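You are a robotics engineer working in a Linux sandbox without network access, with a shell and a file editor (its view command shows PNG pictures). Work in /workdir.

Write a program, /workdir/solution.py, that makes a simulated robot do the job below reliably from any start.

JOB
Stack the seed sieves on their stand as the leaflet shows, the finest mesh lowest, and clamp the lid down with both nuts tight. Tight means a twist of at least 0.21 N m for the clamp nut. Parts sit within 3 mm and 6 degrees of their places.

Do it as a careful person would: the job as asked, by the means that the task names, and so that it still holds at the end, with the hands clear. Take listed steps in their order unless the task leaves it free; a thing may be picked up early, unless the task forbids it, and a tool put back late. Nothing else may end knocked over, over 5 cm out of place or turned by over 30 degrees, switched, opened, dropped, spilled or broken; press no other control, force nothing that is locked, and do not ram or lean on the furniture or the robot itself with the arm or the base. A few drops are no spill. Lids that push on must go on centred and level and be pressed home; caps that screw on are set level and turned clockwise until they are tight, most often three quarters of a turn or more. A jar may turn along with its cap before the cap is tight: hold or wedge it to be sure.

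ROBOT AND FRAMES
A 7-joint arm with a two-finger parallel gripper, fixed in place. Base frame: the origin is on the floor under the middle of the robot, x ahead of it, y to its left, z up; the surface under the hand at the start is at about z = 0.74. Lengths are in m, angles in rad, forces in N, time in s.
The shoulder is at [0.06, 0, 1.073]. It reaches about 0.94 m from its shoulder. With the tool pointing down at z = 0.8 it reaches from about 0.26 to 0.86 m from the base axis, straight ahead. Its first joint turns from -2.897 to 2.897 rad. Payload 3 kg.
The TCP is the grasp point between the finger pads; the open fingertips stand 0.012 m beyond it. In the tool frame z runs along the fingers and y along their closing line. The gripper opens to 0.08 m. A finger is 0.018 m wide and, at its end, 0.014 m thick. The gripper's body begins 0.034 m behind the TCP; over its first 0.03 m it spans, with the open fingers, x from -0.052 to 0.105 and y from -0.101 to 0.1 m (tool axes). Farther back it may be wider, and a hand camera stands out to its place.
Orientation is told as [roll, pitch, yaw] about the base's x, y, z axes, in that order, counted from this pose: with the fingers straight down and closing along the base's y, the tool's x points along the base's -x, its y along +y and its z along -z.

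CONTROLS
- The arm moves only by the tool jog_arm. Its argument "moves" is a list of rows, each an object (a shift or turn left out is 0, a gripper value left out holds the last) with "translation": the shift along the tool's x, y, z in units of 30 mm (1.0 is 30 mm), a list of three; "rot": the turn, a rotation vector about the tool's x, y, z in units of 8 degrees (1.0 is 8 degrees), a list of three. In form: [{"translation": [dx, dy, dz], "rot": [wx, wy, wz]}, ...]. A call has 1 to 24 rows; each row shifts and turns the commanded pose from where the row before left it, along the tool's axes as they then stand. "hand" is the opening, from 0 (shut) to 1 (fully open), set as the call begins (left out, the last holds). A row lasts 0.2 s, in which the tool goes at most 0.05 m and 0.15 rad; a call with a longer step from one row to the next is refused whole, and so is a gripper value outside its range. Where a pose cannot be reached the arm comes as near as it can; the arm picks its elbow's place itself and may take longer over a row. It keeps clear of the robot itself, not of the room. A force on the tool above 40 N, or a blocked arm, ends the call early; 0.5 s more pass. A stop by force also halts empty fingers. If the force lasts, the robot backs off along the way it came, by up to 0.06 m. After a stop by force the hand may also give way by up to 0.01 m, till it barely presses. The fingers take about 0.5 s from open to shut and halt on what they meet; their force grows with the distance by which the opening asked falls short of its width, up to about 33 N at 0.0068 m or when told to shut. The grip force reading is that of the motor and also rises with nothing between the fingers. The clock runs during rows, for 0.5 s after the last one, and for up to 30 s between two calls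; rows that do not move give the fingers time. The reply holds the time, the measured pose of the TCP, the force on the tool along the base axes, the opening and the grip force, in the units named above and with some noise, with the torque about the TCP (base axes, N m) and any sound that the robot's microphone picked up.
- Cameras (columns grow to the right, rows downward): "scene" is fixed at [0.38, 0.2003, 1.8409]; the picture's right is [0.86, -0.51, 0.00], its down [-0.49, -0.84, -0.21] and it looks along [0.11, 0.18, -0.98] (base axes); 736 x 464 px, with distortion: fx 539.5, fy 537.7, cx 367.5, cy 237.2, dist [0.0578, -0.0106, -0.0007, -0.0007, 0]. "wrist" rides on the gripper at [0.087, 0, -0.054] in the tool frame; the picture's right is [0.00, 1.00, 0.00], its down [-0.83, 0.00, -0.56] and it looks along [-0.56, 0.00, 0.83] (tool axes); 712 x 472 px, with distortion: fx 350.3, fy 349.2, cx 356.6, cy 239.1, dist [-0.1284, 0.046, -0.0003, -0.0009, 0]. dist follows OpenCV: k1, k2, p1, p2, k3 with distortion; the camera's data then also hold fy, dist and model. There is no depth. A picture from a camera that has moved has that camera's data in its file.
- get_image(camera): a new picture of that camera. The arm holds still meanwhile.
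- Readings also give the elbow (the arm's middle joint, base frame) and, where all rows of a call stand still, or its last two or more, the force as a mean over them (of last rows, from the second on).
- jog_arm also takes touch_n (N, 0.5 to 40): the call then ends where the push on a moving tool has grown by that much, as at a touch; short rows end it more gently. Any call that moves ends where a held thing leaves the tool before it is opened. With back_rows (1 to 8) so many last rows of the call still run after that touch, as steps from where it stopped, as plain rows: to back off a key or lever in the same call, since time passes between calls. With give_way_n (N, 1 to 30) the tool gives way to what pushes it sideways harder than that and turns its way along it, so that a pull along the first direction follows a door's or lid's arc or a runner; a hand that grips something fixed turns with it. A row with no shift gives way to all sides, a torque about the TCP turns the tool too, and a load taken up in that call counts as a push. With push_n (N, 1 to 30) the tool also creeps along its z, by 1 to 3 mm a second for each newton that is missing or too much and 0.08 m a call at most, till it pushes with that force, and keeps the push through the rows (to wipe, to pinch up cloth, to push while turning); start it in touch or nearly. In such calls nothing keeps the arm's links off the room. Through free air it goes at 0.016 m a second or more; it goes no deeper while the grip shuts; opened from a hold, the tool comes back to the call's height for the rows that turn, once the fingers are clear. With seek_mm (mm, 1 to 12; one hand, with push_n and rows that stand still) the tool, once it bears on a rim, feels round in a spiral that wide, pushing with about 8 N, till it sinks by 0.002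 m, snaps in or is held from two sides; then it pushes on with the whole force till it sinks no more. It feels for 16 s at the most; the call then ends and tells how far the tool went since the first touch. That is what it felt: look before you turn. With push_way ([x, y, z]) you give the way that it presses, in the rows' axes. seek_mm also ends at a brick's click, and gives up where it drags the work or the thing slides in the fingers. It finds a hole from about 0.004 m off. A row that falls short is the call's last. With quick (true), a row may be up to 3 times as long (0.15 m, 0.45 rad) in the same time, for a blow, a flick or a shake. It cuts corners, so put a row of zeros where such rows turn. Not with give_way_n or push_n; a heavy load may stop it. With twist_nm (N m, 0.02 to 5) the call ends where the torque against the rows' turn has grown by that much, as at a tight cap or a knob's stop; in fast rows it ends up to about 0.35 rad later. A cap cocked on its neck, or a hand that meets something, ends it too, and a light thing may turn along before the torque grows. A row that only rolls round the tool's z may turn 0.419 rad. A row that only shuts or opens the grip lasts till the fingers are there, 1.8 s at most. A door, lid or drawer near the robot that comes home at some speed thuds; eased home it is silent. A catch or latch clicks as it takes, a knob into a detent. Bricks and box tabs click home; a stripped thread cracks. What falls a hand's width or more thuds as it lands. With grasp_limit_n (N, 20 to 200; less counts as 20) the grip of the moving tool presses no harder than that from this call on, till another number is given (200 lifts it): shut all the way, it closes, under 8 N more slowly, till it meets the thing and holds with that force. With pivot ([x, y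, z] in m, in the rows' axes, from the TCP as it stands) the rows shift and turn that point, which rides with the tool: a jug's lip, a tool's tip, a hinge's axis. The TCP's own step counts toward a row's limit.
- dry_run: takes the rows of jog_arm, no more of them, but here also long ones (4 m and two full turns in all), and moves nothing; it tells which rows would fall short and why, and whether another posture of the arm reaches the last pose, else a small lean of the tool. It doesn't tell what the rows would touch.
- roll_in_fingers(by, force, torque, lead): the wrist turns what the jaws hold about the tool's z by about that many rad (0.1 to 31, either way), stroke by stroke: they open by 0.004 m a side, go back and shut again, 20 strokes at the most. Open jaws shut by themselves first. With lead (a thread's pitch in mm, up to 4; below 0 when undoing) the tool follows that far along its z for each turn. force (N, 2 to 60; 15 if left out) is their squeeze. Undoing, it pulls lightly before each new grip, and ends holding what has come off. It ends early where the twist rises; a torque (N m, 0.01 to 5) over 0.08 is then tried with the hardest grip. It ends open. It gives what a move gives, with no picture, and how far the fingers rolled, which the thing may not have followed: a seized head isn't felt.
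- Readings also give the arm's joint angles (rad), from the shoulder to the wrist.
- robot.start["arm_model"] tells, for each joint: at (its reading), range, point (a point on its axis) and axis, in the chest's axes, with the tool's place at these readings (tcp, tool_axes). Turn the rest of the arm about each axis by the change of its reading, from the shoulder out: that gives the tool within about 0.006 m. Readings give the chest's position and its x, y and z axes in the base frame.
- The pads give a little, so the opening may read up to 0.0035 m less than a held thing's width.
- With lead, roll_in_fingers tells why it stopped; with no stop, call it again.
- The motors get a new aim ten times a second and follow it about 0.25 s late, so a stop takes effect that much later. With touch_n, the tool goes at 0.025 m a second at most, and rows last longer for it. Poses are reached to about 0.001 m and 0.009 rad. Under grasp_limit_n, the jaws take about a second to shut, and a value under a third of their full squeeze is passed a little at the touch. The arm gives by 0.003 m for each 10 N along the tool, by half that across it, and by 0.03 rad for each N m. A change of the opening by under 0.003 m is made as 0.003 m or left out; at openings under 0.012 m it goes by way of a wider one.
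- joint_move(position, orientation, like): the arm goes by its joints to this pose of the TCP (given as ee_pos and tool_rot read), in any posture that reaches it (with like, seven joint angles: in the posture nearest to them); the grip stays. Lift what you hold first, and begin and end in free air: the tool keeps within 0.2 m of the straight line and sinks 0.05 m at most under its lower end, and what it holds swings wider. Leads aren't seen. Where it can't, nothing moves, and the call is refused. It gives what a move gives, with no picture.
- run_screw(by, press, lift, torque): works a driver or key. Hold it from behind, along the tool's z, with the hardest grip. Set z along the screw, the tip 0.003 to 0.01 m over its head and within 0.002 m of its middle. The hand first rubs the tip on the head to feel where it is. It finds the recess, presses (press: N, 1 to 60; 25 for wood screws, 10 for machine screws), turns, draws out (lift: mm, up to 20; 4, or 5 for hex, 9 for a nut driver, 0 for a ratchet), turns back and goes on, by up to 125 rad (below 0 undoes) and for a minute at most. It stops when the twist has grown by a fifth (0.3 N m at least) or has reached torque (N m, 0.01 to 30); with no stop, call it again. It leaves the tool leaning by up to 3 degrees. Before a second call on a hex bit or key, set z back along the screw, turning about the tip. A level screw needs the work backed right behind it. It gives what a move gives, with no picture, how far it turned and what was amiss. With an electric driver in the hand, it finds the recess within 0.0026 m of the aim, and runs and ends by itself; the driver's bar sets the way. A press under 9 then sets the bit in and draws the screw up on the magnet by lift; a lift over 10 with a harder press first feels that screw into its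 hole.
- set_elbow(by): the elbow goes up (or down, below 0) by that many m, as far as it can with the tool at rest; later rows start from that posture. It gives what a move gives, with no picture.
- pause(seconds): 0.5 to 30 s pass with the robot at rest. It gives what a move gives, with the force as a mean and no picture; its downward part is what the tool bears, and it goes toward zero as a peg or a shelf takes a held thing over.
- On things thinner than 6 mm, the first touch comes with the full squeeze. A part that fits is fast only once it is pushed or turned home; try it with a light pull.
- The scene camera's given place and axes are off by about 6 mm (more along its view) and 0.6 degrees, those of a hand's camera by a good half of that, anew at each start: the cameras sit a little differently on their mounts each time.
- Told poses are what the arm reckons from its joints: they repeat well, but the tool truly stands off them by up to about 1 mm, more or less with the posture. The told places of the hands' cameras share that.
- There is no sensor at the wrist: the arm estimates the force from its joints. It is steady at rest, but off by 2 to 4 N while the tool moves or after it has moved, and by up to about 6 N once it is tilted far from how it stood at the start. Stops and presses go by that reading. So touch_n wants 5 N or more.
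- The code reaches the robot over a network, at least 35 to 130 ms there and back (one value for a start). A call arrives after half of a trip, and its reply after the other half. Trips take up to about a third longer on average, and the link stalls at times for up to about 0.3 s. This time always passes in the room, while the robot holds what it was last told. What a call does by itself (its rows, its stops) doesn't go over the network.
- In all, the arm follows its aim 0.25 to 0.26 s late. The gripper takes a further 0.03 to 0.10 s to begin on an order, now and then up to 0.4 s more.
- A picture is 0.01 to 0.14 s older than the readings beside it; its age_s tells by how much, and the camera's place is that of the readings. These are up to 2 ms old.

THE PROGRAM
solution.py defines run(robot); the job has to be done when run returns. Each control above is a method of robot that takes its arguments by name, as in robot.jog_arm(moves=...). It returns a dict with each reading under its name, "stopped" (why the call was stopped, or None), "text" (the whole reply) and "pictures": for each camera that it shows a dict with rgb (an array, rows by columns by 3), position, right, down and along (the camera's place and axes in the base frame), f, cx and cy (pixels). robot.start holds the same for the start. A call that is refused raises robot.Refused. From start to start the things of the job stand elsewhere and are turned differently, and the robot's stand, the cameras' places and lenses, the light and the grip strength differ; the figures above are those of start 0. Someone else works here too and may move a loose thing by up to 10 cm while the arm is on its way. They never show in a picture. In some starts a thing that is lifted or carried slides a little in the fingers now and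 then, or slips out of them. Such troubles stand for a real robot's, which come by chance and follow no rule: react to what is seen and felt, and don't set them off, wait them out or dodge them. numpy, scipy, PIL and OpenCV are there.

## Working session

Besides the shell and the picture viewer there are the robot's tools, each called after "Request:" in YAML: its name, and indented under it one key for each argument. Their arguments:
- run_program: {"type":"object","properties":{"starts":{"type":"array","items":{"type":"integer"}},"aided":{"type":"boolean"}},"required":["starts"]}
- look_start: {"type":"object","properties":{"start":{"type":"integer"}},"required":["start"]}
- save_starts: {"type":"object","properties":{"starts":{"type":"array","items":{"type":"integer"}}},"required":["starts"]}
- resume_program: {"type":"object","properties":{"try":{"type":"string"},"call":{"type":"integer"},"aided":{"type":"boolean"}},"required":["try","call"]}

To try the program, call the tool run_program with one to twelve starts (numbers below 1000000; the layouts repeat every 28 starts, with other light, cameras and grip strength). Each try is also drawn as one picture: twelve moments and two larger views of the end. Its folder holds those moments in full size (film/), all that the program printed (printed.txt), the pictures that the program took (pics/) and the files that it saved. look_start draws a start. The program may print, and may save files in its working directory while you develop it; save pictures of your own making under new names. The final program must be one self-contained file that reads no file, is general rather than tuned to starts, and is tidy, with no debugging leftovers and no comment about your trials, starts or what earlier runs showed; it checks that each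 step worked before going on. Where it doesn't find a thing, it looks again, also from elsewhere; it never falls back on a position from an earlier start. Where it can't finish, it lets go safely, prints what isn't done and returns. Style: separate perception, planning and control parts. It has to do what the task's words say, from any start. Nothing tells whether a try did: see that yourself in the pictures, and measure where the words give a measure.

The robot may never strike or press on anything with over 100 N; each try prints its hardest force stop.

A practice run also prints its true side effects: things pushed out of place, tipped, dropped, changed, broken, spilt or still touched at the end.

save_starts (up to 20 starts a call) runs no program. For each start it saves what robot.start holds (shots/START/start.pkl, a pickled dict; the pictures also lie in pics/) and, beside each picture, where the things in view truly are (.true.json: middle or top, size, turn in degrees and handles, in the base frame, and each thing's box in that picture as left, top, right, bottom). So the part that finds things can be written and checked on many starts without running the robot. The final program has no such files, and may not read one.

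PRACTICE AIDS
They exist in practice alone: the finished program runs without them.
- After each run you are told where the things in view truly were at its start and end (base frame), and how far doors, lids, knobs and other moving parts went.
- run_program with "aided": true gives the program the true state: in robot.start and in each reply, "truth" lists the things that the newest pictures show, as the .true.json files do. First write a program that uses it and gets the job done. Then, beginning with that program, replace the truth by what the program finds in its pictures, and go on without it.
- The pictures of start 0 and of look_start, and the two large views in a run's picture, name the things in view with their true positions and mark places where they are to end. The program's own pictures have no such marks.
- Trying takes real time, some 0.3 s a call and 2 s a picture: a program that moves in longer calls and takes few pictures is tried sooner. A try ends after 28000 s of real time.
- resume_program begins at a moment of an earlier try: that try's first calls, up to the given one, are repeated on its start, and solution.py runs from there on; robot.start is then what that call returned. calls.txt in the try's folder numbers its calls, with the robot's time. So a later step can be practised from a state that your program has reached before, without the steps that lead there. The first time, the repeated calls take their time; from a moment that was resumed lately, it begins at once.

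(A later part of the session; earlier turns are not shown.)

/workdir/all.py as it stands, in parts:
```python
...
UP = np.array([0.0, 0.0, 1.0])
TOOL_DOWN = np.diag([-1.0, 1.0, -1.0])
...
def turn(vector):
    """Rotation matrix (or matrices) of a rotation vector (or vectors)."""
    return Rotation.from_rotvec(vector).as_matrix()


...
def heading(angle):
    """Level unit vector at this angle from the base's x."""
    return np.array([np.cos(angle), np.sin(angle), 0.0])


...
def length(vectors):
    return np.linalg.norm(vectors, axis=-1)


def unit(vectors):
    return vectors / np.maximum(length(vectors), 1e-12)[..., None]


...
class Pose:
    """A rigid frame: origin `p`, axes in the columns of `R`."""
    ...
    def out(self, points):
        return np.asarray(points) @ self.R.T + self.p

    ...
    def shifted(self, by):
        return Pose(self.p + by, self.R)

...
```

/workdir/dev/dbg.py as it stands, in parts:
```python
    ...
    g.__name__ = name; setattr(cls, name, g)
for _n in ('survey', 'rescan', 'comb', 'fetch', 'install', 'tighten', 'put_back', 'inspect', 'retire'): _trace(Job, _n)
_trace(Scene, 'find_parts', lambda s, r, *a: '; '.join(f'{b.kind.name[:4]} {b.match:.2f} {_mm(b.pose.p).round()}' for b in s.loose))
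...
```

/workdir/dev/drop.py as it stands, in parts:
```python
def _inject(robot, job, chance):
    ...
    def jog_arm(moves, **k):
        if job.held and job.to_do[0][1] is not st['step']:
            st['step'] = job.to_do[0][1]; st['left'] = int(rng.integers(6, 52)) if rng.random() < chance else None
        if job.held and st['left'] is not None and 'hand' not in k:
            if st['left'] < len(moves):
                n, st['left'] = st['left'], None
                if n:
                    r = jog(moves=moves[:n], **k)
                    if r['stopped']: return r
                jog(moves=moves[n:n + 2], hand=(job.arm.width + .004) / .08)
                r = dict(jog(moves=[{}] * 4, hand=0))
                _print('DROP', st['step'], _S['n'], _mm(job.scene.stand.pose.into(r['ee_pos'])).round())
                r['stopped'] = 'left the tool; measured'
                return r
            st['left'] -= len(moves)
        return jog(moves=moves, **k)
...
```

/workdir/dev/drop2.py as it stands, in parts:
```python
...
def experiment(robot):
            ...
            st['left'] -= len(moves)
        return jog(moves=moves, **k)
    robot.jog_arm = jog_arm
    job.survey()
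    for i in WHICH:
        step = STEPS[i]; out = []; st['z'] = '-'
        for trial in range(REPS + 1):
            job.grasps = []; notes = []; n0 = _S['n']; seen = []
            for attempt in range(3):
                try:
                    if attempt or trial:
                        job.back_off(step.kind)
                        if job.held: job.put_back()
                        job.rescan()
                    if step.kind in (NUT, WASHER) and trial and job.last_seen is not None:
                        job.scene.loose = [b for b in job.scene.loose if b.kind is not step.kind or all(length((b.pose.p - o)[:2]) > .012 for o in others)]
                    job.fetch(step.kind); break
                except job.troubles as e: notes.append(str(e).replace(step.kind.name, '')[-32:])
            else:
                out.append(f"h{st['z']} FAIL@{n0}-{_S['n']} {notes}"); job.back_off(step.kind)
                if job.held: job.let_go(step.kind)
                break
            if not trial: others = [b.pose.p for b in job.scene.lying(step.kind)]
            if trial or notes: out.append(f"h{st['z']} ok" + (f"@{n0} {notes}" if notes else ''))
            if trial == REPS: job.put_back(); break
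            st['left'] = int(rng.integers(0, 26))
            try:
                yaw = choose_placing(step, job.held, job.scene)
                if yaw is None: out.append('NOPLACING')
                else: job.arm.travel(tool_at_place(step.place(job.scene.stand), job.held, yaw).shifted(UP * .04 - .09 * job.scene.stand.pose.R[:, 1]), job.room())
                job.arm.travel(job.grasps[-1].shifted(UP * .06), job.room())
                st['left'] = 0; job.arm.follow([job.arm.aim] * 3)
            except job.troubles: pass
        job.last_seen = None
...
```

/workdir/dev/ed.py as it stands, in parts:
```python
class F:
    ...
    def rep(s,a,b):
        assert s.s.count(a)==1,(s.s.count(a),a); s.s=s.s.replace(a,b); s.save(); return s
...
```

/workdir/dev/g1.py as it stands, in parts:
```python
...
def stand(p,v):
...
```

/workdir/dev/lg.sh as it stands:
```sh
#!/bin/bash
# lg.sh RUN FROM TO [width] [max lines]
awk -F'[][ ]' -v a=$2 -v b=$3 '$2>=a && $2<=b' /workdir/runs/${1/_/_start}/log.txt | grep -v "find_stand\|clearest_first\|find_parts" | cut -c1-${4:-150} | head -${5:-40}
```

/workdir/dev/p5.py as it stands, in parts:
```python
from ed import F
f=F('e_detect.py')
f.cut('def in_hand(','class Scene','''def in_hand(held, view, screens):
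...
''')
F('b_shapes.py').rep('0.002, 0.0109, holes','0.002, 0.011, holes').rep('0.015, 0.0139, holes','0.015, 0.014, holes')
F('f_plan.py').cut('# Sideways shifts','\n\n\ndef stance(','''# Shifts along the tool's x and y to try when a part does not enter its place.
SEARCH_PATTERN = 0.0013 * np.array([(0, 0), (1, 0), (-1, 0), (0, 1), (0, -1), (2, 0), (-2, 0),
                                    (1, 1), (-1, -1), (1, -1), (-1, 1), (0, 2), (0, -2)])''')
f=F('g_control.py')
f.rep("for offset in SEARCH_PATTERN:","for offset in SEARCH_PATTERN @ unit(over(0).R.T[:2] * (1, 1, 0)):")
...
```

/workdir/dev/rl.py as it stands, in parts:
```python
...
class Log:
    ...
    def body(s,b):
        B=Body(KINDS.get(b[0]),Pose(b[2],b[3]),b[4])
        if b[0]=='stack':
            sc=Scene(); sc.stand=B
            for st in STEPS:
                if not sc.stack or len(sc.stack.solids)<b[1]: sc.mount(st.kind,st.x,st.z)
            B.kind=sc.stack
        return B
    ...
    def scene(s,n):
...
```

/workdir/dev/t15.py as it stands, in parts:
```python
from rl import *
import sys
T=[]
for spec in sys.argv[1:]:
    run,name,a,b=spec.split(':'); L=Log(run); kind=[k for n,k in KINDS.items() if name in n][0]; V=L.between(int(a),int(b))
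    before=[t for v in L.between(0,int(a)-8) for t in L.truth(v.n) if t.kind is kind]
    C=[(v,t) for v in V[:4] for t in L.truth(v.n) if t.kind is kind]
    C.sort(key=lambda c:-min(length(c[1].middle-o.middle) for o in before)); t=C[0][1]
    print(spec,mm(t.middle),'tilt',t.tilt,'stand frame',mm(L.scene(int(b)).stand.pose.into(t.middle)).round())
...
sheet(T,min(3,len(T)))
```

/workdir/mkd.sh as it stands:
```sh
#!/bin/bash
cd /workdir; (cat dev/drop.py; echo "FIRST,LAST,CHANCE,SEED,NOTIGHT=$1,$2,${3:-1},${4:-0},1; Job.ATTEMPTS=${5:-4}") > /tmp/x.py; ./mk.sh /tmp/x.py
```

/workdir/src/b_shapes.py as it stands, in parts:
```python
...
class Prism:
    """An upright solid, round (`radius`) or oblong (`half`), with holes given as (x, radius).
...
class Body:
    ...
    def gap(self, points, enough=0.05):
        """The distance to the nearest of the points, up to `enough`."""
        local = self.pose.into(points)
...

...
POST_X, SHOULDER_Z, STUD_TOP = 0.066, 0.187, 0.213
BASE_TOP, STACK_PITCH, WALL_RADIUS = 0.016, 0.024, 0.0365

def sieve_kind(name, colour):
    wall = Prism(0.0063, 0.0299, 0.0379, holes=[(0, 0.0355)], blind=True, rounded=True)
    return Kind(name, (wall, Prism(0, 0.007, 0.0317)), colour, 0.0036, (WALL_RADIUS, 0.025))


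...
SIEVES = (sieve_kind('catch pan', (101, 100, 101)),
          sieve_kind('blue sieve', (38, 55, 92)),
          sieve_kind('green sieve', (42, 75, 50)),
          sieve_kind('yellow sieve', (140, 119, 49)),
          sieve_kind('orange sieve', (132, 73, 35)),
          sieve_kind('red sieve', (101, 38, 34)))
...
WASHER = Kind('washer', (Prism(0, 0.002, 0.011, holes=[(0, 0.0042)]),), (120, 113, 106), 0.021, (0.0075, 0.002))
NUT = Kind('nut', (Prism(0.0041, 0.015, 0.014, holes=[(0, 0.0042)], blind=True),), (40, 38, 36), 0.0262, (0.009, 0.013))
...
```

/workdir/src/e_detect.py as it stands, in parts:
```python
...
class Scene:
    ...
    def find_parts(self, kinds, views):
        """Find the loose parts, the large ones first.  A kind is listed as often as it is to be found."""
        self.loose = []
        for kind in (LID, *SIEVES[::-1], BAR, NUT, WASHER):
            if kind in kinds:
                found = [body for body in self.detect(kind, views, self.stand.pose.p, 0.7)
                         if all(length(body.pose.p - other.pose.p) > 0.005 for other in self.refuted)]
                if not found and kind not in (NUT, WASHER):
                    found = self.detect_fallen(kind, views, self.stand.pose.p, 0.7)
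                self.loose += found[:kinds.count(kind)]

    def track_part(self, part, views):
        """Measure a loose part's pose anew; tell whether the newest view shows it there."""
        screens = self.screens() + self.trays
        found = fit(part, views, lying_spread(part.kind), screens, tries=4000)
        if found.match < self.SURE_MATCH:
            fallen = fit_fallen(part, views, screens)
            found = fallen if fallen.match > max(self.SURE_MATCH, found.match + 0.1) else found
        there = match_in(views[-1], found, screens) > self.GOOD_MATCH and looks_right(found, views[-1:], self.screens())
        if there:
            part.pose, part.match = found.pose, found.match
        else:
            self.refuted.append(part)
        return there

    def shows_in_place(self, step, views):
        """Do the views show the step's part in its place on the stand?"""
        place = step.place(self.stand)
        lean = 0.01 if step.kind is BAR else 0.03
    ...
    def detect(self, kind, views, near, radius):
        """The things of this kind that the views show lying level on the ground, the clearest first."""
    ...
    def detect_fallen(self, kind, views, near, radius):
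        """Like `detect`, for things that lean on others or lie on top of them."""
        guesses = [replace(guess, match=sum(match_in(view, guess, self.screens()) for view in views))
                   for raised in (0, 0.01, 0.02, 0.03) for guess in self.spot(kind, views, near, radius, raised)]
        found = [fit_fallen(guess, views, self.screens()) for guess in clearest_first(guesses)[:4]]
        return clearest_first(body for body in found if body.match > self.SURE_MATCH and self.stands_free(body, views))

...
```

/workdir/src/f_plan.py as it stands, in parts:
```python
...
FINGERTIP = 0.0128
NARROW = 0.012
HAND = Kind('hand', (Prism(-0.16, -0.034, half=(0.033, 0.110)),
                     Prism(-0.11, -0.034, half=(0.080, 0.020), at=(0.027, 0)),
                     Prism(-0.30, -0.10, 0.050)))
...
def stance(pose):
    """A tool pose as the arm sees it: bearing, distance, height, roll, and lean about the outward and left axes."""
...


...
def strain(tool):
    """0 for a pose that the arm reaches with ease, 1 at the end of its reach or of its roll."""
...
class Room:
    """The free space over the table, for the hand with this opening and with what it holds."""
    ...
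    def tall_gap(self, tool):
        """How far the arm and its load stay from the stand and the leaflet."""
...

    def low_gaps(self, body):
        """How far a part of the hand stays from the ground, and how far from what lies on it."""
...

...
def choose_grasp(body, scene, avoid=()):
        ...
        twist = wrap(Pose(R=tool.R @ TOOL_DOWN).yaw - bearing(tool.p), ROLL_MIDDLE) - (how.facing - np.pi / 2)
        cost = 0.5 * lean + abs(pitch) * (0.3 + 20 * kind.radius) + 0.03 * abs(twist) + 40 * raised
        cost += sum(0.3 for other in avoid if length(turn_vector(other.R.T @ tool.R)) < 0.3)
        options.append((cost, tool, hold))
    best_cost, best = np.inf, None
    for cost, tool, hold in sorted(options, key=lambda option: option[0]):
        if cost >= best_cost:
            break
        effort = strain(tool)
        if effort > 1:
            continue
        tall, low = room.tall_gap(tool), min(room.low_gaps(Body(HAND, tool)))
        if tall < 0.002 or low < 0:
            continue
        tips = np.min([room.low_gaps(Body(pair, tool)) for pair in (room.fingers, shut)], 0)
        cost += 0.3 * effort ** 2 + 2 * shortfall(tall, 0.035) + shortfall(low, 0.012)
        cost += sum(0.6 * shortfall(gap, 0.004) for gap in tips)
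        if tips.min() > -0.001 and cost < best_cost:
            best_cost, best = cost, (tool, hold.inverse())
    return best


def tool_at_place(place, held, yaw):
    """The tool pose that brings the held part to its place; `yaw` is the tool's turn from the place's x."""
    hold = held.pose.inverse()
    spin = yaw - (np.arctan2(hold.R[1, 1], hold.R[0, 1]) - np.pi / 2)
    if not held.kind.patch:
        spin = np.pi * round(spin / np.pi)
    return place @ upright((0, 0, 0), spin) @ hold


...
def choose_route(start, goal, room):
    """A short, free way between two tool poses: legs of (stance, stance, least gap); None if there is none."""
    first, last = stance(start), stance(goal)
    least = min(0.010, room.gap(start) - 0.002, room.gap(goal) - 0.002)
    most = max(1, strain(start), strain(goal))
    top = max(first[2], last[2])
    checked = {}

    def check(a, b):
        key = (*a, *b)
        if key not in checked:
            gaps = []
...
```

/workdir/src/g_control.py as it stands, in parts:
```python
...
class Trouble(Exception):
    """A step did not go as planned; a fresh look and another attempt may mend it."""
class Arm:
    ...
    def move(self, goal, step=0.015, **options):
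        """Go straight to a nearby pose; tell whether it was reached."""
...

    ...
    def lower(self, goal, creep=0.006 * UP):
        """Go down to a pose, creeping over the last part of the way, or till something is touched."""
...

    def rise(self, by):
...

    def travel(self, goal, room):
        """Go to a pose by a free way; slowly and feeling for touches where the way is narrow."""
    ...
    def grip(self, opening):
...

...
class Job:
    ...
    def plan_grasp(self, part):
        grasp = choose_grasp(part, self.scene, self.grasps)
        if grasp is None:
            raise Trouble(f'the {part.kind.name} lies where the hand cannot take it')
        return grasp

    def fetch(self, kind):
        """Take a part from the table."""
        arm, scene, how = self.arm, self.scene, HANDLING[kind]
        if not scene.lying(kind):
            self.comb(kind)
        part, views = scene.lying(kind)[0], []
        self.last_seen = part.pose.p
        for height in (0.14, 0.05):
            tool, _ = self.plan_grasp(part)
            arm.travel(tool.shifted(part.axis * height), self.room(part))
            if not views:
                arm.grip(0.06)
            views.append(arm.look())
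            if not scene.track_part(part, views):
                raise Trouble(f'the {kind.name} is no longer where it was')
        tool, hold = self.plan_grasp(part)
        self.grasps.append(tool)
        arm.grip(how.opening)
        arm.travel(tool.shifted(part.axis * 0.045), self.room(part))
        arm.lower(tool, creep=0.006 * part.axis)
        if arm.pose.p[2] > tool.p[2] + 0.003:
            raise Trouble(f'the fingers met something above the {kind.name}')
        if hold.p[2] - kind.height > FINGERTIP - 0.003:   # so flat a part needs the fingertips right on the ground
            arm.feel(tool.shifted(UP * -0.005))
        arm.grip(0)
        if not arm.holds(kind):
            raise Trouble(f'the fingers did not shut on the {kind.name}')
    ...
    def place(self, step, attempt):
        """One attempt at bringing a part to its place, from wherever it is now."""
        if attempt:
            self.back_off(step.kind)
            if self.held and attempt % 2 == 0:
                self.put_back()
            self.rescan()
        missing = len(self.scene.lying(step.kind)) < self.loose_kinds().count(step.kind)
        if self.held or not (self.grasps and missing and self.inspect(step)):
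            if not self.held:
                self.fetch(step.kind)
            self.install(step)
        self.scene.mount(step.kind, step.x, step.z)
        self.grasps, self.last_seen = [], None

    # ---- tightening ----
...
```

```bash
cd /workdir/dev; python3 - <<'E'
from ed import F
f=F('e_detect.py')
f.rep('''                if not found and kind not in (NUT, WASHER):
                    found = self.detect_fallen(kind, views, self.stand.pose.p, 0.7)
                self.loose += found[:kinds.count(kind)]
''','''                self.loose += (found or self.detect_fallen(kind, views, self.stand.pose.p, 0.7))[:kinds.count(kind)]
''')
f.rep("        if found.match < self.SURE_MATCH:\n","        if found.match < self.SURE_MATCH and part.kind is not NUT:\n")
f.rep('''        """Like `detect`, for things that lean on others or lie on top of them."""
''','''        """Like `detect`, for things that lean on others or lie on top of them.  Small ones have too few edges for this."""
        if kind in (NUT, WASHER):
            return []
''')
f=F('f_plan.py')
f.rep("        effort = strain(tool)\n","        effort = max(strain(tool), strain(tool.shifted(UP * 0.09)))\n")
f.rep("        tall, low = room.tall_gap(tool), min(room.low_gaps(Body(HAND, tool)))\n",
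"        tall = min(room.tall_gap(tool), room.tall_gap(tool.shifted(body.axis * APPROACH)))\n        low = min(room.low_gaps(Body(HAND, tool)))\n")
f.rep("NARROW = 0.012\n","NARROW = 0.012\nAPPROACH = 0.045\n")
f.rep('''def tool_at_place(''','''def choose_drag(body, scene):
    """A tool pose with the shut fingertips on a part, and a shift that draws it into the open; None if there is none."""
    room = Room(scene, 0, but=body)
    things = np.vstack([room.tall, room.low])

    def freedom(shift):
        return sum(Body(body.kind, body.pose.shifted(share * shift)).gap(points, 0.1) * weight
                   for share in (0.3, 0.6, 1) for points, weight in ((things, 3), (room.tall, 1)))

    shift = max((0.05 * heading(angle) for angle in np.arange(0, 2 * np.pi, np.pi / 8)), key=freedom)
    tip = body.pose.out(UP * (SIEVE_FLOOR if body.kind in SIEVES else body.kind.height))
    for lean, yaw in product((0, 0.2, 0.4, 0.6), np.arange(0, 2 * np.pi, np.pi / 12)):
        tool = Pose(tip, turn(lean * np.cross(UP, unit(shift))) @ turn(UP * yaw) @ TOOL_DOWN) @ Pose([0, 0, -FINGERTIP])
        if all(strain(pose) < 0.9 and room.tall_gap(pose) > 0.006 for pose in (tool, tool.shifted(shift))):
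            return tool, shift
    return None


def tool_at_place(''')
f.rep('''    first, last = stance(start), stance(goal)
''','''    if room.tall_gap(goal) < -0.002:
        return None
    first, last = stance(start), stance(goal)
''')
F('b_shapes.py').rep("BASE_TOP, STACK_PITCH, WALL_RADIUS = 0.016, 0.024, 0.0365","BASE_TOP, STACK_PITCH, WALL_RADIUS, SIEVE_FLOOR = 0.016, 0.024, 0.0365, 0.007").rep("Prism(0, 0.007, 0.0317)","Prism(0, SIEVE_FLOOR, 0.0317)")
f=F('g_control.py')
f.rep('''        if grasp is None:
            raise Trouble(f'the {part.kind.name} lies where the hand cannot take it')
        return grasp
''','''        if grasp is None:
            self.drag(part)
            raise Trouble(f'the {part.kind.name} lay where the fingers cannot get round it')
        return grasp

    def drag(self, part):
        """Draw a part into the open with the fingertips, if they can reach it."""
        arm, plan = self.arm, choose_drag(part, self.scene)
        if plan:
            tool, shift = plan
            arm.grip(0)
            arm.travel(tool.shifted(UP * APPROACH), self.room(part))
            arm.lower(tool.shifted(UP * -0.008), creep=0.02 * UP)
            arm.move(arm.aim.shifted(shift - UP * 0.001), step=0.004, touch_n=15)
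            arm.rise(0.04)
''')
f.rep('''        for height in (0.14, 0.05):
            tool, _ = self.plan_grasp(part)
            arm.travel(tool.shifted(part.axis * height), self.room(part))
''','''        for height in (0.095, 0.005):
            tool, _ = self.plan_grasp(part)
            arm.travel(tool.shifted(part.axis * APPROACH + UP * height), self.room(part))
''')
f.rep("tool.shifted(part.axis * 0.045)","tool.shifted(part.axis * APPROACH)")
E
sed -i "s/'put_back', 'inspect', 'retire')/'put_back', 'inspect', 'retire', 'drag')/" dbg.py; sed -i "s/for attempt in range(3):/for attempt in range(4):/; s/\[-32:\]/[-18:]/" drop2.py; cd ..; ./mk2.sh "(8,7,6,0,1)" 3; sed -i 's/rng.integers(0, 26)/rng.integers(0, 26) if trial == 0 else rng.integers(0, 9)/' dev/drop2.py;  ./mk2.sh "(8,7,6,0,1)" 3
```

```text
1776 solution.py
1776 solution.py
```

Request:
run_program:
  starts: [35,39,31]
  aided: true

```text
start 35: the program ran to its end; ended at 1492 s after 633 calls; force stops 0; side effects: sv bar was dropped, not set down; sv lid was dropped, not set down; sv pan was dropped, not set down; picture: runs/025_start35/film.png
truly, at the start (base frame, m): sieve stand middle [0.547, 0.142, 0.846], turned -81.0 degrees; catch pan middle [0.591, 0.329, 0.76], turned -77.0 degrees; blue sieve middle [0.438, 0.51, 0.76], turned -77.0 degrees; green sieve middle [0.568, 0.432, 0.76], turned -77.0 degrees; yellow sieve middle [0.484, 0.305, 0.76], turned -77.0 degrees; orange sieve middle [0.535, 0.55, 0.76], turned 5.0 degrees; red sieve middle [0.262, 0.433, 0.755], turned -105.0 degrees; sieve lid middle [0.577, -0.008, 0.758], turned 30.0 degrees; clamp bar middle [0.59, -0.177, 0.758], turned -76.0 degrees; steel washer middle [0.67, -0.167, 0.754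], turned -76.0 degrees; steel washer middle [0.685, -0.225, 0.754], turned -76.0 degrees; clamp nut middle [0.693, 0.003, 0.752], turned -55.0 degrees; clamp nut middle [0.804, -0.162, 0.747], turned 144.0 degrees
truly, at the end (base frame, m): sieve stand middle [0.547, 0.142, 0.846], turned -81.0 degrees; catch pan middle [0.572, 0.354, 0.76], turned 48.0 degrees; blue sieve middle [0.251, 0.308, 0.755], turned -106.0 degrees; green sieve middle [0.569, 0.444, 0.76], turned -73.0 degrees; yellow sieve middle [0.484, 0.305, 0.76], turned -77.0 degrees; orange sieve middle [0.536, 0.55, 0.76], turned 5.0 degrees; red sieve middle [0.259, 0.433, 0.755], turned -106.0 degrees; sieve lid middle [0.412, 0.019, 0.754], turned 31.0 degrees; clamp bar middle [0.467, -0.165, 0.745], turned -63.0 degrees; steel washer middle [0.503, -0.087, 0.741], turned -152.0 degrees; steel washer middle [0.462, -0.206, 0.741], turned -130.0 degrees; clamp nut middle [0.693, 0.003, 0.752], turned -55.0 degrees; clamp nut middle [0.804, -0.162, 0.747], turned 144.0 degrees; sieve tray middle [0.515, 0.42, 0.744], turned -77.0 degrees
[174] the left washer h17 ok | h17 ok | h21 FAIL@92-171 ['annot get round it', 'onger where it was', 'annot get round it', 'annot get round it']
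[305] the clamp bar h18 ok | h9 ok@221 ['annot get round it'] | h10 ok
[423] the lid h20 ok | h16 ok | h20 ok
[524] the catch pan h29 FAIL@442-521 ['mething above the ', 'onger where it was', 'onger where it was', 'onger where it was']
[631] the blue sieve h8 ok | h9 ok | h8 ok

start 39: the program ran to its end; ended at 1403 s after 612 calls; force stops 1, the hardest at 40 N; side effects: sv lid was dropped, not set down; sv bar was dropped, not set down; sv pan was dropped, not set down; picture: runs/025_start39/film.png
truly, at the start (base frame, m): sieve stand middle [0.568, 0.161, 0.846], turned -84.0 degrees; catch pan middle [0.661, 0.343, 0.76], turned -90.0 degrees; blue sieve middle [0.355, 0.469, 0.755], turned 59.0 degrees; green sieve middle [0.662, 0.448, 0.76], turned -90.0 degrees; yellow sieve middle [0.526, 0.352, 0.76], turned 178.0 degrees; orange sieve middle [0.663, 0.553, 0.76], turned -90.0 degrees; red sieve middle [0.552, 0.449, 0.76], turned -90.0 degrees; sieve lid middle [0.663, -0.032, 0.758], turned 135.0 degrees; clamp bar middle [0.529, -0.158, 0.758], turned -91.0 degrees; steel washer middle [0.609, -0.169, 0.754], turned -91.0 degrees; steel washer middle [0.609, -0.229, 0.754], turned -91.0 degrees; clamp nut middle [0.739, -0.169, 0.747], turned -79.0 degrees; clamp nut middle [0.713, -0.289, 0.747], turned 10.0 degrees; clamp parts tray middle [0.605, -0.109, 0.746], turned -91.0 degrees
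truly, at the end (base frame, m): sieve stand middle [0.568, 0.161, 0.846], turned -84.0 degrees; catch pan middle [0.652, 0.363, 0.76], turned -127.0 degrees; blue sieve middle [0.411, 0.197, 0.755], turned 7.0 degrees; green sieve middle [0.662, 0.448, 0.76], turned -90.0 degrees; yellow sieve middle [0.526, 0.352, 0.76], turned 178.0 degrees; orange sieve middle [0.663, 0.553, 0.76], turned -90.0 degrees; red sieve middle [0.552, 0.449, 0.76], turned -90.0 degrees; sieve lid middle [0.608, 0.016, 0.758], turned -141.0 degrees; clamp bar middle [0.477, 0.045, 0.753], turned -34.0 degrees; steel washer middle [0.609, -0.169, 0.754], turned -91.0 degrees; steel washer middle [0.547, -0.025, 0.746], turned -85.0 degrees; clamp nut middle [0.739, -0.169, 0.747], turned -79.0 degrees; clamp nut middle [0.713, -0.289, 0.747], turned 10.0 degrees
[125] the left washer h22 ok | h22 ok | h19 ok
[231] the clamp bar h21 FAIL@142-228 ['annot get round it', 'annot get round it', 'annot get round it', 'annot get round it']
[400] the lid h29 FAIL@249-397 ['annot get round it', 'onger where it was', 'annot get round it', 'no  is to be seen']
[504] the catch pan h20 ok | h13 ok | h15 ok
[610] the blue sieve h8 ok | h5 ok | h6 ok

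start 31: the program ran to its end; ended at 1306 s after 605 calls; force stops 0; side effects: sv pan was dropped, not set down; sv lid was dropped, not set down; picture: runs/025_start31/film.png
truly, at the start (base frame, m): sieve stand middle [0.562, 0.38, 0.846], turned -63.0 degrees; catch pan middle [0.557, 0.569, 0.76], turned -58.0 degrees; blue sieve middle [0.334, 0.7, 0.76], turned -12.0 degrees; green sieve middle [0.502, 0.658, 0.76], turned -58.0 degrees; yellow sieve middle [0.472, 0.496, 0.76], turned 109.0 degrees; orange sieve middle [0.447, 0.748, 0.76], turned -58.0 degrees; red sieve middle [0.409, 0.601, 0.76], turned -58.0 degrees; sieve lid middle [0.685, 0.247, 0.758], turned 69.0 degrees; clamp bar middle [0.707, 0.079, 0.758], turned -58.0 degrees; steel washer middle [0.78, 0.113, 0.754], turned -58.0 degrees; steel washer middle [0.811, 0.062, 0.754], turned -58.0 degrees; clamp nut middle [0.787, 0.204, 0.752], turned -132.0 degrees; clamp nut middle [0.835, 0.176, 0.752], turned 108.0 degrees; sieve tray middle [0.456, 0.63, 0.744], turned -58.0 degrees
truly, at the end (base frame, m): sieve stand middle [0.562, 0.38, 0.846], turned -63.0 degrees; catch pan middle [0.551, 0.568, 0.76], turned -57.0 degrees; blue sieve middle [0.419, 0.341, 0.755], turned -64.0 degrees; green sieve middle [0.502, 0.658, 0.76], turned -58.0 degrees; yellow sieve middle [0.472, 0.496, 0.76], turned 109.0 degrees; orange sieve middle [0.447, 0.748, 0.76], turned -58.0 degrees; red sieve middle [0.409, 0.601, 0.76], turned -58.0 degrees; sieve lid middle [0.641, 0.284, 0.762], turned 69.0 degrees; clamp bar middle [0.594, 0.043, 0.747], turned -53.0 degrees; steel washer middle [0.78, 0.113, 0.754], turned -58.0 degrees; steel washer middle [0.592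, 0.04, 0.741], turned -64.0 degrees; clamp nut middle [0.787, 0.204, 0.752], turned -132.0 degrees; clamp nut middle [0.835, 0.176, 0.752], turned 108.0 degrees
[123] the left washer h21 ok | h17 ok | h19 ok
[270] the clamp bar h13 ok@139 ['annot get round it'] | h8 FAIL@190-267 ['onger where it was', 'onger where it was', 'onger where it was', 'annot get round it']
[388] the lid h29 ok | h24 ok | h14 ok
[496] the catch pan h28 ok | h22 ok | h20 ok
[604] the blue sieve h8 ok | h8 ok | h7 ok
```

```bash
cd /workdir/dev; python3 t15.py 025_35:washer:92:125 025_35:pan:442:470 025_31:bar:190:215 025_39:bar:142:165 025_39:lid:249:275 025_35:bar:221:240; for s in "025_31 190 267" "025_35 92 171" "025_35 442 500"; do echo "== $s"; ./lg.sh $s 135 100 | grep -v "RESCAN\|FETCH\|match_in\|grasp (" | head -22; done; grep -h -B3 "above 40\|40 N" ../runs/025_start39/log.txt | cut -c1-200 | head
```

```text
025_35:washer:92:125 [ 579. -109.  764.] tilt 180 stand frame [253.  -8.  25.]
025_35:pan:442:470 [572. 354. 760.] tilt 180 stand frame [-206.   56.   21.]
025_31:bar:190:215 [610.  50. 752.] tilt 90 stand frame [ 317. -108.   12.]
025_39:bar:142:165 [504.  73. 756.] tilt 21 stand frame [ 81. -73.  16.]
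025_39:lid:249:275 [608.  16. 758.] tilt 180 stand frame [149.  24.  19.]
025_35:bar:221:240 [ 500. -150.  745.] tilt 0 stand frame [282. -91.   6.]
== 025_31 190 267
[190 412s] jog_arm [612.9  51.1 845.3] w 0.0 F [0.3, 0.2, 0.8] 
[209 460s]   f58 track_part clamp bar m0.20 d[-2.7 -1.6 -0.2] r[  0.   0. -18.] ERR [-0.6  1.2 -3.8] tilt 0|90
[209 460s]     fit_fallen clamp bar 0.29 [614.4  48.2 737.9] ERR [  4.4  -1.8 -14.1] tilt 14|90
[209 460s] TROUBLE the clamp bar is no longer where it was
[227 506s]   f63 track_part clamp bar m0.20 d[-3.6 -1.3 -0.2] r[  0.   0. -15.] ERR [ 3.1 -4.3 -3.6] tilt 0|90
[227 506s]     fit_fallen clamp bar 0.3 [615.9  45.3 732.2] ERR [  5.9  -4.7 -19.8] tilt 4|90
[227 506s] TROUBLE the clamp bar is no longer where it was
[245 551s]   f68 track_part clamp bar m0.19 d[ 0.1 -0.8  0.2] r[0. 0. 1.] ERR [  7.6 -11.   -9.9] tilt 0|90
[245 551s]     fit_fallen clamp bar 0.29 [621.   46.3 743.2] ERR [11.  -3.7 -8.8] tilt 21|90
[245 551s] TROUBLE the clamp bar is no longer where it was
[259 577s]     fit_fallen clamp bar 0.43 [611.3  48.5 744. ] ERR [ 1.3 -1.5 -8. ] tilt 27|90
[259 577s]     fit_fallen clamp bar 0.38 [612.8  53.7 753.7] ERR [2.8 3.7 1.7] tilt 18|90
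[259 577s]     fit_fallen clamp bar 0.23 [568.2 112.3 754.4] ERR [-41.8  62.3   2.4] tilt 18|90
[259 577s]     fit_fallen clamp bar 0.33 [589.1 609.7 753.3] ERR [-20.9 559.7   1.3] tilt 39|90
[259 577s]   grasp None
[259 577s] DRAG 
[260 608s] jog_arm [ 482.6  480.1 1059.9] w 0.0 F [0.4, 0.1, 0.8] 
[265 620s] jog_arm [613.4  49.7 776.4] w 0.0 F [0.8, 0.4, 0.8] stopped in row 3: touch
[267 626s] TROUBLE the clamp bar lay where the fingers cannot get round it
== 025_35 92 171
[92 209s] jog_arm [ 559.4 -106.3  970.1] w 0.0 F [-1.4, 0.2, 1.3] 
[106 229s]   grasp None
[106 229s] DRAG 
[106 229s] TROUBLE the washer lay where the fingers cannot get round it
[120 268s] COMB washer
[131 308s]   f38 track_part washer m0.08 d[-1.1 -0.5  0. ] r[0. 0. 0.] ERR [-21.6  -1.8 -16.8] tilt 0|0
[131 308s]     fit_fallen washer 0.15 [ 580.2 -189.1  752.2] ERR [-10.8   1.9 -11.8] tilt 37|0
[131 308s] TROUBLE the washer is no longer where it was
[145 330s]   grasp None
[145 330s] DRAG 
[145 330s] TROUBLE the washer lay where the fingers cannot get round it
[158 366s] COMB washer
[165 393s]   grasp None
[165 393s] DRAG 
[166 399s] jog_arm [ 742.2 -156.2  890.1] w 0.0 F [-0.6, -1.4, 2.0] 
[169 408s] jog_arm [ 571.1 -192.4  774.8] w 0.0 F [0.2, -0.4, 3.1] stopped in row 3: touch
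[171 414s] TROUBLE the washer lay where the fingers cannot get round it
== 025_35 442 500
[442 978s] jog_arm [ 527.2  265.5 1058.6] w 0.0 F [0.3, 0.2, 1.5] 
[455 1000s]     fit_fallen lid 0.76 [412.4  19.1 752.3] ERR [ 0.4  0.1 -1.7] tilt 1|0
[455 1000s]     fit_fallen lid 0.38 [571.2 445.7 778.1] ERR [159.2 426.7  24.1] tilt 2|0
[455 1000s]     fit_fallen lid 0.29 [434.8 488.7 775.3] ERR [ 22.8 469.7  21.3] tilt 4|0
[455 1000s]     fit_fallen lid 0.24 [770.7 118.7 777.4] ERR [358.7  99.7  23.4] tilt 17|0
[458 1033s]   f115 track_part catch pan m0.38 d[-3.7 -0.6 -0.6] r[ 3.  4. -0.] ERR [-0.4 -3.5 -1.1] tilt 2|180
[458 1033s]     fit_fallen catch pan 0.63 [575.9 360.  745.4] ERR [  3.9   6.  -14.6] tilt 5|180
[460 1037s]   f116 track_part catch pan m0.48 d[-0.1 -0.5  0.7] r[-13. -10.  -0.] ERR [  3.7   5.7 -14. ] tilt 6|180
[463 1042s] jog_arm [539.6 359.3 787.4] w 18.0 F [-0.1, -1.2, 4.2] stopped in row 3: touch
[463 1042s] TROUBLE the fingers met something above the catch pan
[476 1064s]     fit_fallen lid 0.38 [570.  444.  779.7] ERR [158.  425.   25.7] tilt 3|0
[476 1064s]     fit_fallen lid 0.3 [432.8  29.  779.6] ERR [20.8 10.  25.6] tilt 2|0
[476 1064s]     fit_fallen lid 0.23 [771.7 118.2 777.3] ERR [359.7  99.2  23.3] tilt 21|0
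[479 1094s]   f121 track_part catch pan m0.38 d[-3.1 -0.7 -0.3] r[-4. -5. -0.] ERR [-0.4 -3.4 -1.1] tilt 1|180
[479 1094s]     fit_fallen catch pan 0.51 [573.6 356.6 749.1] ERR [  1.6   2.6 -10.9] tilt 9|180
[482 1101s]   f122 track_part catch pan m0.37 d[-0.  -0.4  0.4] r[-8. -5.  0.] ERR [  1.5   2.3 -10.5] tilt 9|180
[482 1101s]     fit_fallen catch pan 0.4 [572.7 353.6 754.4] ERR [ 0.7 -0.4 -5.6] tilt 1|180
[482 1101s] TROUBLE the catch pan is no longer where it was
[496 1128s]     fit_fallen lid 0.36 [570.8 444.7 779.3] ERR [158.8 425.7  25.3] tilt 3|0
[496 1128s]     fit_fallen lid 0.29 [433.9  29.8 780.3] ERR [21.9 10.8 26.3] tilt 7|0
[496 1128s]     fit_fallen lid 0.24 [766.4 125.2 785.3] ERR [354.4 106.2  31.3] tilt 41|0
[499 1158s]   f127 track_part catch pan m0.39 d[-4.8 -1.   0.1] r[-18.  -6.   0.] ERR [-1.8 -3.8 -0.3] tilt 1|180
[220 484s]   grasp None
[220 484s] DRAG 
[221 498s] jog_arm [ 619.1  311.1 1059.9] w 0.0 F [-0.6, -1.5, -1.8] 
[226 508s] jog_arm [474.3  42.9 771.6] w 0.0 F [-2.6, -1.7, 0.2] stopped in row 4: the force on the tool passed its limit at 40 N (the readings are from after the stop); the commanded pose is now the 
```

View /workdir/v/m.png

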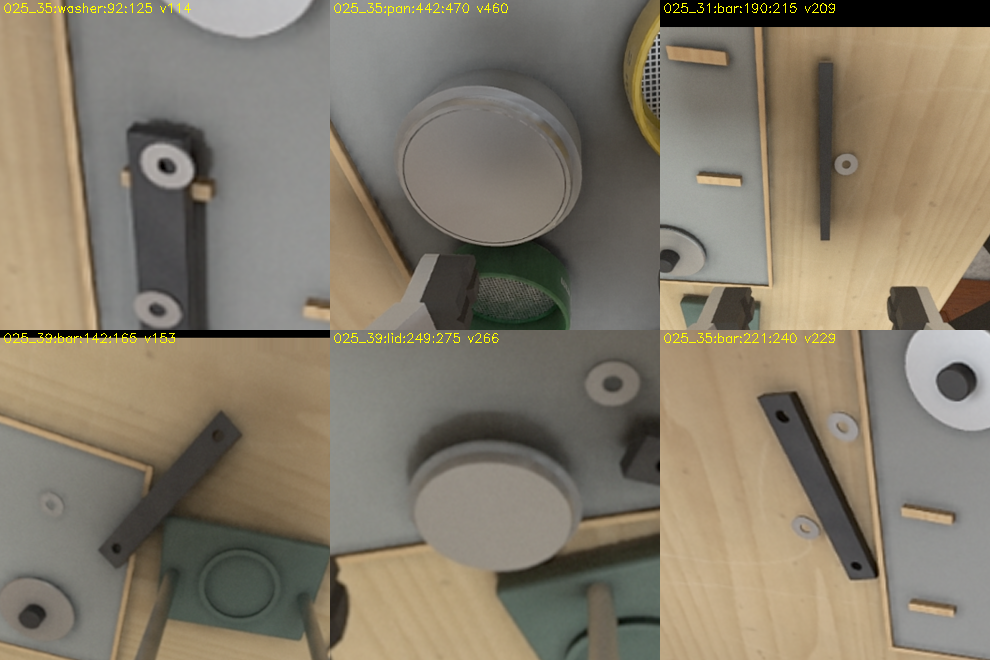

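```bash
cd /workdir/dev; python3 - <<'E'
from ed import F
f=F('g_control.py')
f.rep("arm.move(arm.aim.shifted(shift - UP * 0.001), step=0.004, touch_n=15)","arm.move(arm.aim.shifted(shift - UP * 0.001), step=0.002, touch_n=12)")
f.rep('''            if not scene.track_part(part, views):
                raise Trouble(f'the {kind.name} is no longer where it was')
''','''            if not scene.track_part(part, views):
                if scene.is_refuted(part, 0.025):
                    self.drag(part)
                scene.refuted.append(part)
                raise Trouble(f'the {kind.name} does not lie where it was seen')
''')
f.rep('''        """Draw a part into the open with the fingertips, if they can reach it."""''','''        """Draw a part that is hemmed in or stands on edge into the open, if the fingertips can reach it."""''')
f.rep("        self.grasps, self.last_seen = [], None\n","        self.grasps, self.scene.refuted, self.last_seen = [], [], None\n")
f=F('e_detect.py')
f.rep('''        else:
            self.refuted.append(part)
        return there
''','''        return there

    def is_refuted(self, part, within):
        return any(other.kind is part.kind and length(part.pose.p - other.pose.p) < within for other in self.refuted)
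''')
f.rep('''                found = [body for body in self.detect(kind, views, self.stand.pose.p, 0.7)
                         if all(length(body.pose.p - other.pose.p) > 0.005 for other in self.refuted)]
                self.loose += (found or self.detect_fallen(kind, views, self.stand.pose.p, 0.7))[:kinds.count(kind)]
''','''                search = kind, views, self.stand.pose.p, 0.7
                found = [body for body in self.detect(*search) if not self.is_refuted(body, 0.005)]
                self.loose += (found or self.detect_fallen(*search))[:kinds.count(kind)]
''')
E
sed -i 's/int(rng.integers(6, 52))/int(rng.integers(26, 50))/; s/if rng.random() < chance else None/if rng.random() < chance and job.held.kind is not BAR else None/' drop.py; cd ..; ./mkd.sh 7 15 1 0 4
```

```text
1751 solution.py
```

Request:
run_program:
  starts: [35,37,38,39]
  aided: true

```text
start 35: the program ran to its end; ended at 286 s after 122 calls; force stops 0; side effects: none; picture: runs/026_start35/film.png
truly, at the start (base frame, m): sieve stand middle [0.547, 0.142, 0.846], turned -81.0 degrees; catch pan middle [0.591, 0.329, 0.76], turned -77.0 degrees; blue sieve middle [0.438, 0.51, 0.76], turned -77.0 degrees; green sieve middle [0.568, 0.432, 0.76], turned -77.0 degrees; yellow sieve middle [0.484, 0.305, 0.76], turned -77.0 degrees; orange sieve middle [0.535, 0.55, 0.76], turned 5.0 degrees; red sieve middle [0.262, 0.433, 0.755], turned -105.0 degrees; sieve lid middle [0.577, -0.008, 0.758], turned 30.0 degrees; clamp bar middle [0.59, -0.177, 0.758], turned -76.0 degrees; steel washer middle [0.67, -0.167, 0.754], turned -76.0 degrees; steel washer middle [0.685, -0.225, 0.754], turned -76.0 degrees; clamp nut middle [0.693, 0.003, 0.752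], turned -55.0 degrees; clamp nut middle [0.804, -0.162, 0.747], turned 144.0 degrees
truly, at the end (base frame, m): sieve stand middle [0.547, 0.142, 0.846], turned -81.0 degrees; catch pan middle [0.591, 0.329, 0.76], turned -77.0 degrees; blue sieve middle [0.438, 0.51, 0.76], turned -77.0 degrees; green sieve middle [0.568, 0.432, 0.76], turned -77.0 degrees; yellow sieve middle [0.484, 0.305, 0.76], turned -77.0 degrees; orange sieve middle [0.535, 0.55, 0.76], turned 5.0 degrees; red sieve middle [0.262, 0.433, 0.755], turned -105.0 degrees; sieve lid middle [0.577, -0.008, 0.758], turned 30.0 degrees; clamp bar middle [0.547, 0.142, 0.932], turned -82.0 degrees; steel washer middle [0.67, -0.167, 0.754], turned -76.0 degrees; steel washer middle [0.638, 0.009, 0.746], turned -66.0 degrees; clamp nut middle [0.693, 0.003, 0.752], turned -55.0 degrees; clamp nut middle [0.804, -0.162, 0.747], turned 144.0 degrees; clamp parts tray middle [0.651, -0.11, 0.746], turned -76.0 degrees
DROP the left washer 54 [120. 108. 254.]
[54] Attempt 1 to place the left washer: the arm was stopped on its way (left the tool; measured).
[77] Attempt 2 to place the left washer: the washer lay where the fingers cannot get round it.
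[97] Attempt 3 to place the left washer: the washer lay where the fingers cannot get round it.
[118] Attempt 4 to place the left washer: the washer lay where the fingers cannot get round it.
[118] Stopping, as all attempts to place the left washer have failed.  Not done: place the left washer, place the right washer, place the left nut, place the right nut.

start 37: the program ran to its end; ended at 320 s after 132 calls; force stops 0; side effects: none; picture: runs/026_start37/film.png
truly, at the start (base frame, m): sieve stand middle [0.409, 0.386, 0.846], turned -40.0 degrees; catch pan middle [0.398, 0.6, 0.76], turned -50.0 degrees; blue sieve middle [0.179, 0.69, 0.76], turned -50.0 degrees; green sieve middle [0.331, 0.68, 0.76], turned -50.0 degrees; yellow sieve middle [0.314, 0.529, 0.76], turned -50.0 degrees; orange sieve middle [0.263, 0.761, 0.76], turned -50.0 degrees; red sieve middle [0.226, 0.595, 0.76], turned 119.0 degrees; sieve lid middle [0.645, 0.308, 0.758], turned -45.0 degrees; clamp bar middle [0.662, 0.128, 0.758], turned -45.0 degrees; steel washer middle [0.726, 0.177, 0.754], turned -45.0 degrees; steel washer middle [0.768, 0.134, 0.754], turned -45.0 degrees; clamp nut middle [0.85, 0.197, 0.752], turned -95.0 degrees; clamp nut middle [0.717, 0.276, 0.752], turned 92.0 degrees
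truly, at the end (base frame, m): sieve stand middle [0.409, 0.386, 0.846], turned -40.0 degrees; catch pan middle [0.398, 0.6, 0.76], turned -50.0 degrees; blue sieve middle [0.179, 0.69, 0.76], turned -50.0 degrees; green sieve middle [0.331, 0.68, 0.76], turned -50.0 degrees; yellow sieve middle [0.314, 0.529, 0.76], turned -50.0 degrees; orange sieve middle [0.263, 0.761, 0.76], turned -50.0 degrees; red sieve middle [0.226, 0.595, 0.76], turned 119.0 degrees; sieve lid middle [0.645, 0.308, 0.758], turned -45.0 degrees; clamp bar middle [0.41, 0.386, 0.932], turned -40.0 degrees; steel washer middle [0.726, 0.177, 0.754], turned -45.0 degrees; steel washer middle [0.507, 0.421, 0.741], turned -35.0 degrees; clamp nut middle [0.85, 0.197, 0.752], turned -95.0 degrees; clamp nut middle [0.717, 0.276, 0.752], turned 92.0 degrees
DROP the left washer 55 [ 11.  76. 251.]
[55] Attempt 1 to place the left washer: the arm was stopped on its way (left the tool; measured).
[79] Attempt 2 to place the left washer: the washer lay where the fingers cannot get round it.
[103] Attempt 3 to place the left washer: the washer lay where the fingers cannot get round it.
[127] Attempt 4 to place the left washer: the washer lay where the fingers cannot get round it.
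[127] Stopping, as all attempts to place the left washer have failed.  Not done: place the left washer, place the right washer, place the left nut, place the right nut.

start 38: the program ran to its end; ended at 335 s after 151 calls; force stops 0; side effects: none; picture: runs/026_start38/film.png
truly, at the start (base frame, m): sieve stand middle [0.551, 0.389, 0.846], turned -62.0 degrees; catch pan middle [0.513, 0.57, 0.76], turned -57.0 degrees; blue sieve middle [0.211, 0.524, 0.755], turned -175.0 degrees; green sieve middle [0.455, 0.658, 0.76], turned -57.0 degrees; yellow sieve middle [0.421, 0.51, 0.76], turned -57.0 degrees; orange sieve middle [0.397, 0.746, 0.76], turned -57.0 degrees; red sieve middle [0.363, 0.597, 0.76], turned -57.0 degrees; sieve lid middle [0.719, 0.216, 0.758], turned 46.0 degrees; clamp bar middle [0.685, 0.078, 0.758], turned -52.0 degrees; steel washer middle [0.754, 0.12, 0.754], turned -52.0 degrees; steel washer middle [0.791, 0.073, 0.754], turned -52.0 degrees; clamp nut middle [0.855, 0.193, 0.75], turned 116.0 degrees; clamp nut middle [0.846, 0.116, 0.752], turned 38.0 degrees; sieve tray middle [0.409, 0.628, 0.744], turned -57.0 degrees
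truly, at the end (base frame, m): sieve stand middle [0.551, 0.389, 0.846], turned -62.0 degrees; catch pan middle [0.513, 0.57, 0.76], turned -57.0 degrees; blue sieve middle [0.211, 0.524, 0.755], turned -175.0 degrees; green sieve middle [0.455, 0.658, 0.76], turned -57.0 degrees; yellow sieve middle [0.421, 0.51, 0.76], turned -57.0 degrees; orange sieve middle [0.397, 0.746, 0.76], turned -57.0 degrees; red sieve middle [0.363, 0.597, 0.76], turned -57.0 degrees; sieve lid middle [0.719, 0.216, 0.758], turned 46.0 degrees; clamp bar middle [0.551, 0.389, 0.932], turned -63.0 degrees; steel washer middle [0.61, 0.347, 0.757], turned -42.0 degrees; steel washer middle [0.615, 0.422, 0.741], turned -50.0 degrees; clamp nut middle [0.855, 0.192, 0.75], turned 115.0 degrees; clamp nut middle [0.846, 0.116, 0.752], turned 38.0 degrees
DROP the left washer 53 [-33.  63. 250.]
[53] Attempt 1 to place the left washer: the arm was stopped on its way (left the tool; measured).
[67] Attempt 2 to place the left washer: the washer lay where the fingers cannot get round it.
DROP the right washer 107 [ 66.  -0. 232.]
[107] Attempt 1 to place the right washer: the arm was stopped on its way (left the tool; measured).
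[119] Attempt 2 to place the right washer: the washer lay where the fingers cannot get round it.
[133] Attempt 3 to place the right washer: the washer lay where the fingers cannot get round it.
[147] Attempt 4 to place the right washer: the washer lay where the fingers cannot get round it.
[147] Stopping, as all attempts to place the right washer have failed.  Not done: place the right washer, place the left nut, place the right nut.

start 39: the program ran to its end; ended at 406 s after 200 calls; force stops 0; side effects: none; picture: runs/026_start39/film.png
truly, at the start (base frame, m): sieve stand middle [0.568, 0.161, 0.846], turned -84.0 degrees; catch pan middle [0.661, 0.343, 0.76], turned -90.0 degrees; blue sieve middle [0.355, 0.469, 0.755], turned 59.0 degrees; green sieve middle [0.662, 0.448, 0.76], turned -90.0 degrees; yellow sieve middle [0.526, 0.352, 0.76], turned 178.0 degrees; orange sieve middle [0.663, 0.553, 0.76], turned -90.0 degrees; red sieve middle [0.552, 0.449, 0.76], turned -90.0 degrees; sieve lid middle [0.663, -0.032, 0.758], turned 135.0 degrees; clamp bar middle [0.529, -0.158, 0.758], turned -91.0 degrees; steel washer middle [0.609, -0.169, 0.754], turned -91.0 degrees; steel washer middle [0.609, -0.229, 0.754], turned -91.0 degrees; clamp nut middle [0.739, -0.169, 0.747], turned -79.0 degrees; clamp nut middle [0.713, -0.289, 0.747], turned 10.0 degrees; clamp parts tray middle [0.605, -0.109, 0.746], turned -91.0 degrees
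truly, at the end (base frame, m): sieve stand middle [0.568, 0.161, 0.846], turned -84.0 degrees; catch pan middle [0.661, 0.343, 0.76], turned -90.0 degrees; blue sieve middle [0.355, 0.469, 0.755], turned 59.0 degrees; green sieve middle [0.662, 0.448, 0.76], turned -90.0 degrees; yellow sieve middle [0.526, 0.352, 0.76], turned 178.0 degrees; orange sieve middle [0.663, 0.553, 0.76], turned -90.0 degrees; red sieve middle [0.552, 0.449, 0.76], turned -90.0 degrees; sieve lid middle [0.663, -0.032, 0.758], turned 135.0 degrees; clamp bar middle [0.569, 0.161, 0.932], turned -84.0 degrees; steel washer middle [0.602, 0.097, 0.757], turned -77.0 degrees; steel washer middle [0.561, 0.227, 0.938], turned -90.0 degrees; clamp nut middle [0.647, 0.177, 0.747], turned -70.0 degrees; clamp nut middle [0.713, -0.289, 0.747], turned 10.0 degrees
DROP the left washer 60 [-66.  -0. 219.]
[61] Attempt 1 to place the left washer: the washer has left the fingers.
DROP the right washer 101 [ 66.  -0. 252.]
[101] Attempt 1 to place the right washer: the arm was stopped on its way (left the tool; measured).
DROP the left nut 137 [-37.  66. 259.]
[137] Attempt 1 to place the left nut: the arm was stopped on its way (left the tool; measured).
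[156] Attempt 2 to place the left nut: there is no free way for the arm.
[173] Attempt 3 to place the left nut: there is no free way for the arm.
[193] Attempt 4 to place the left nut: there is no free way for the arm.
[193] Stopping, as all attempts to place the left nut have failed.  Not done: place the left nut, place the right nut.
```

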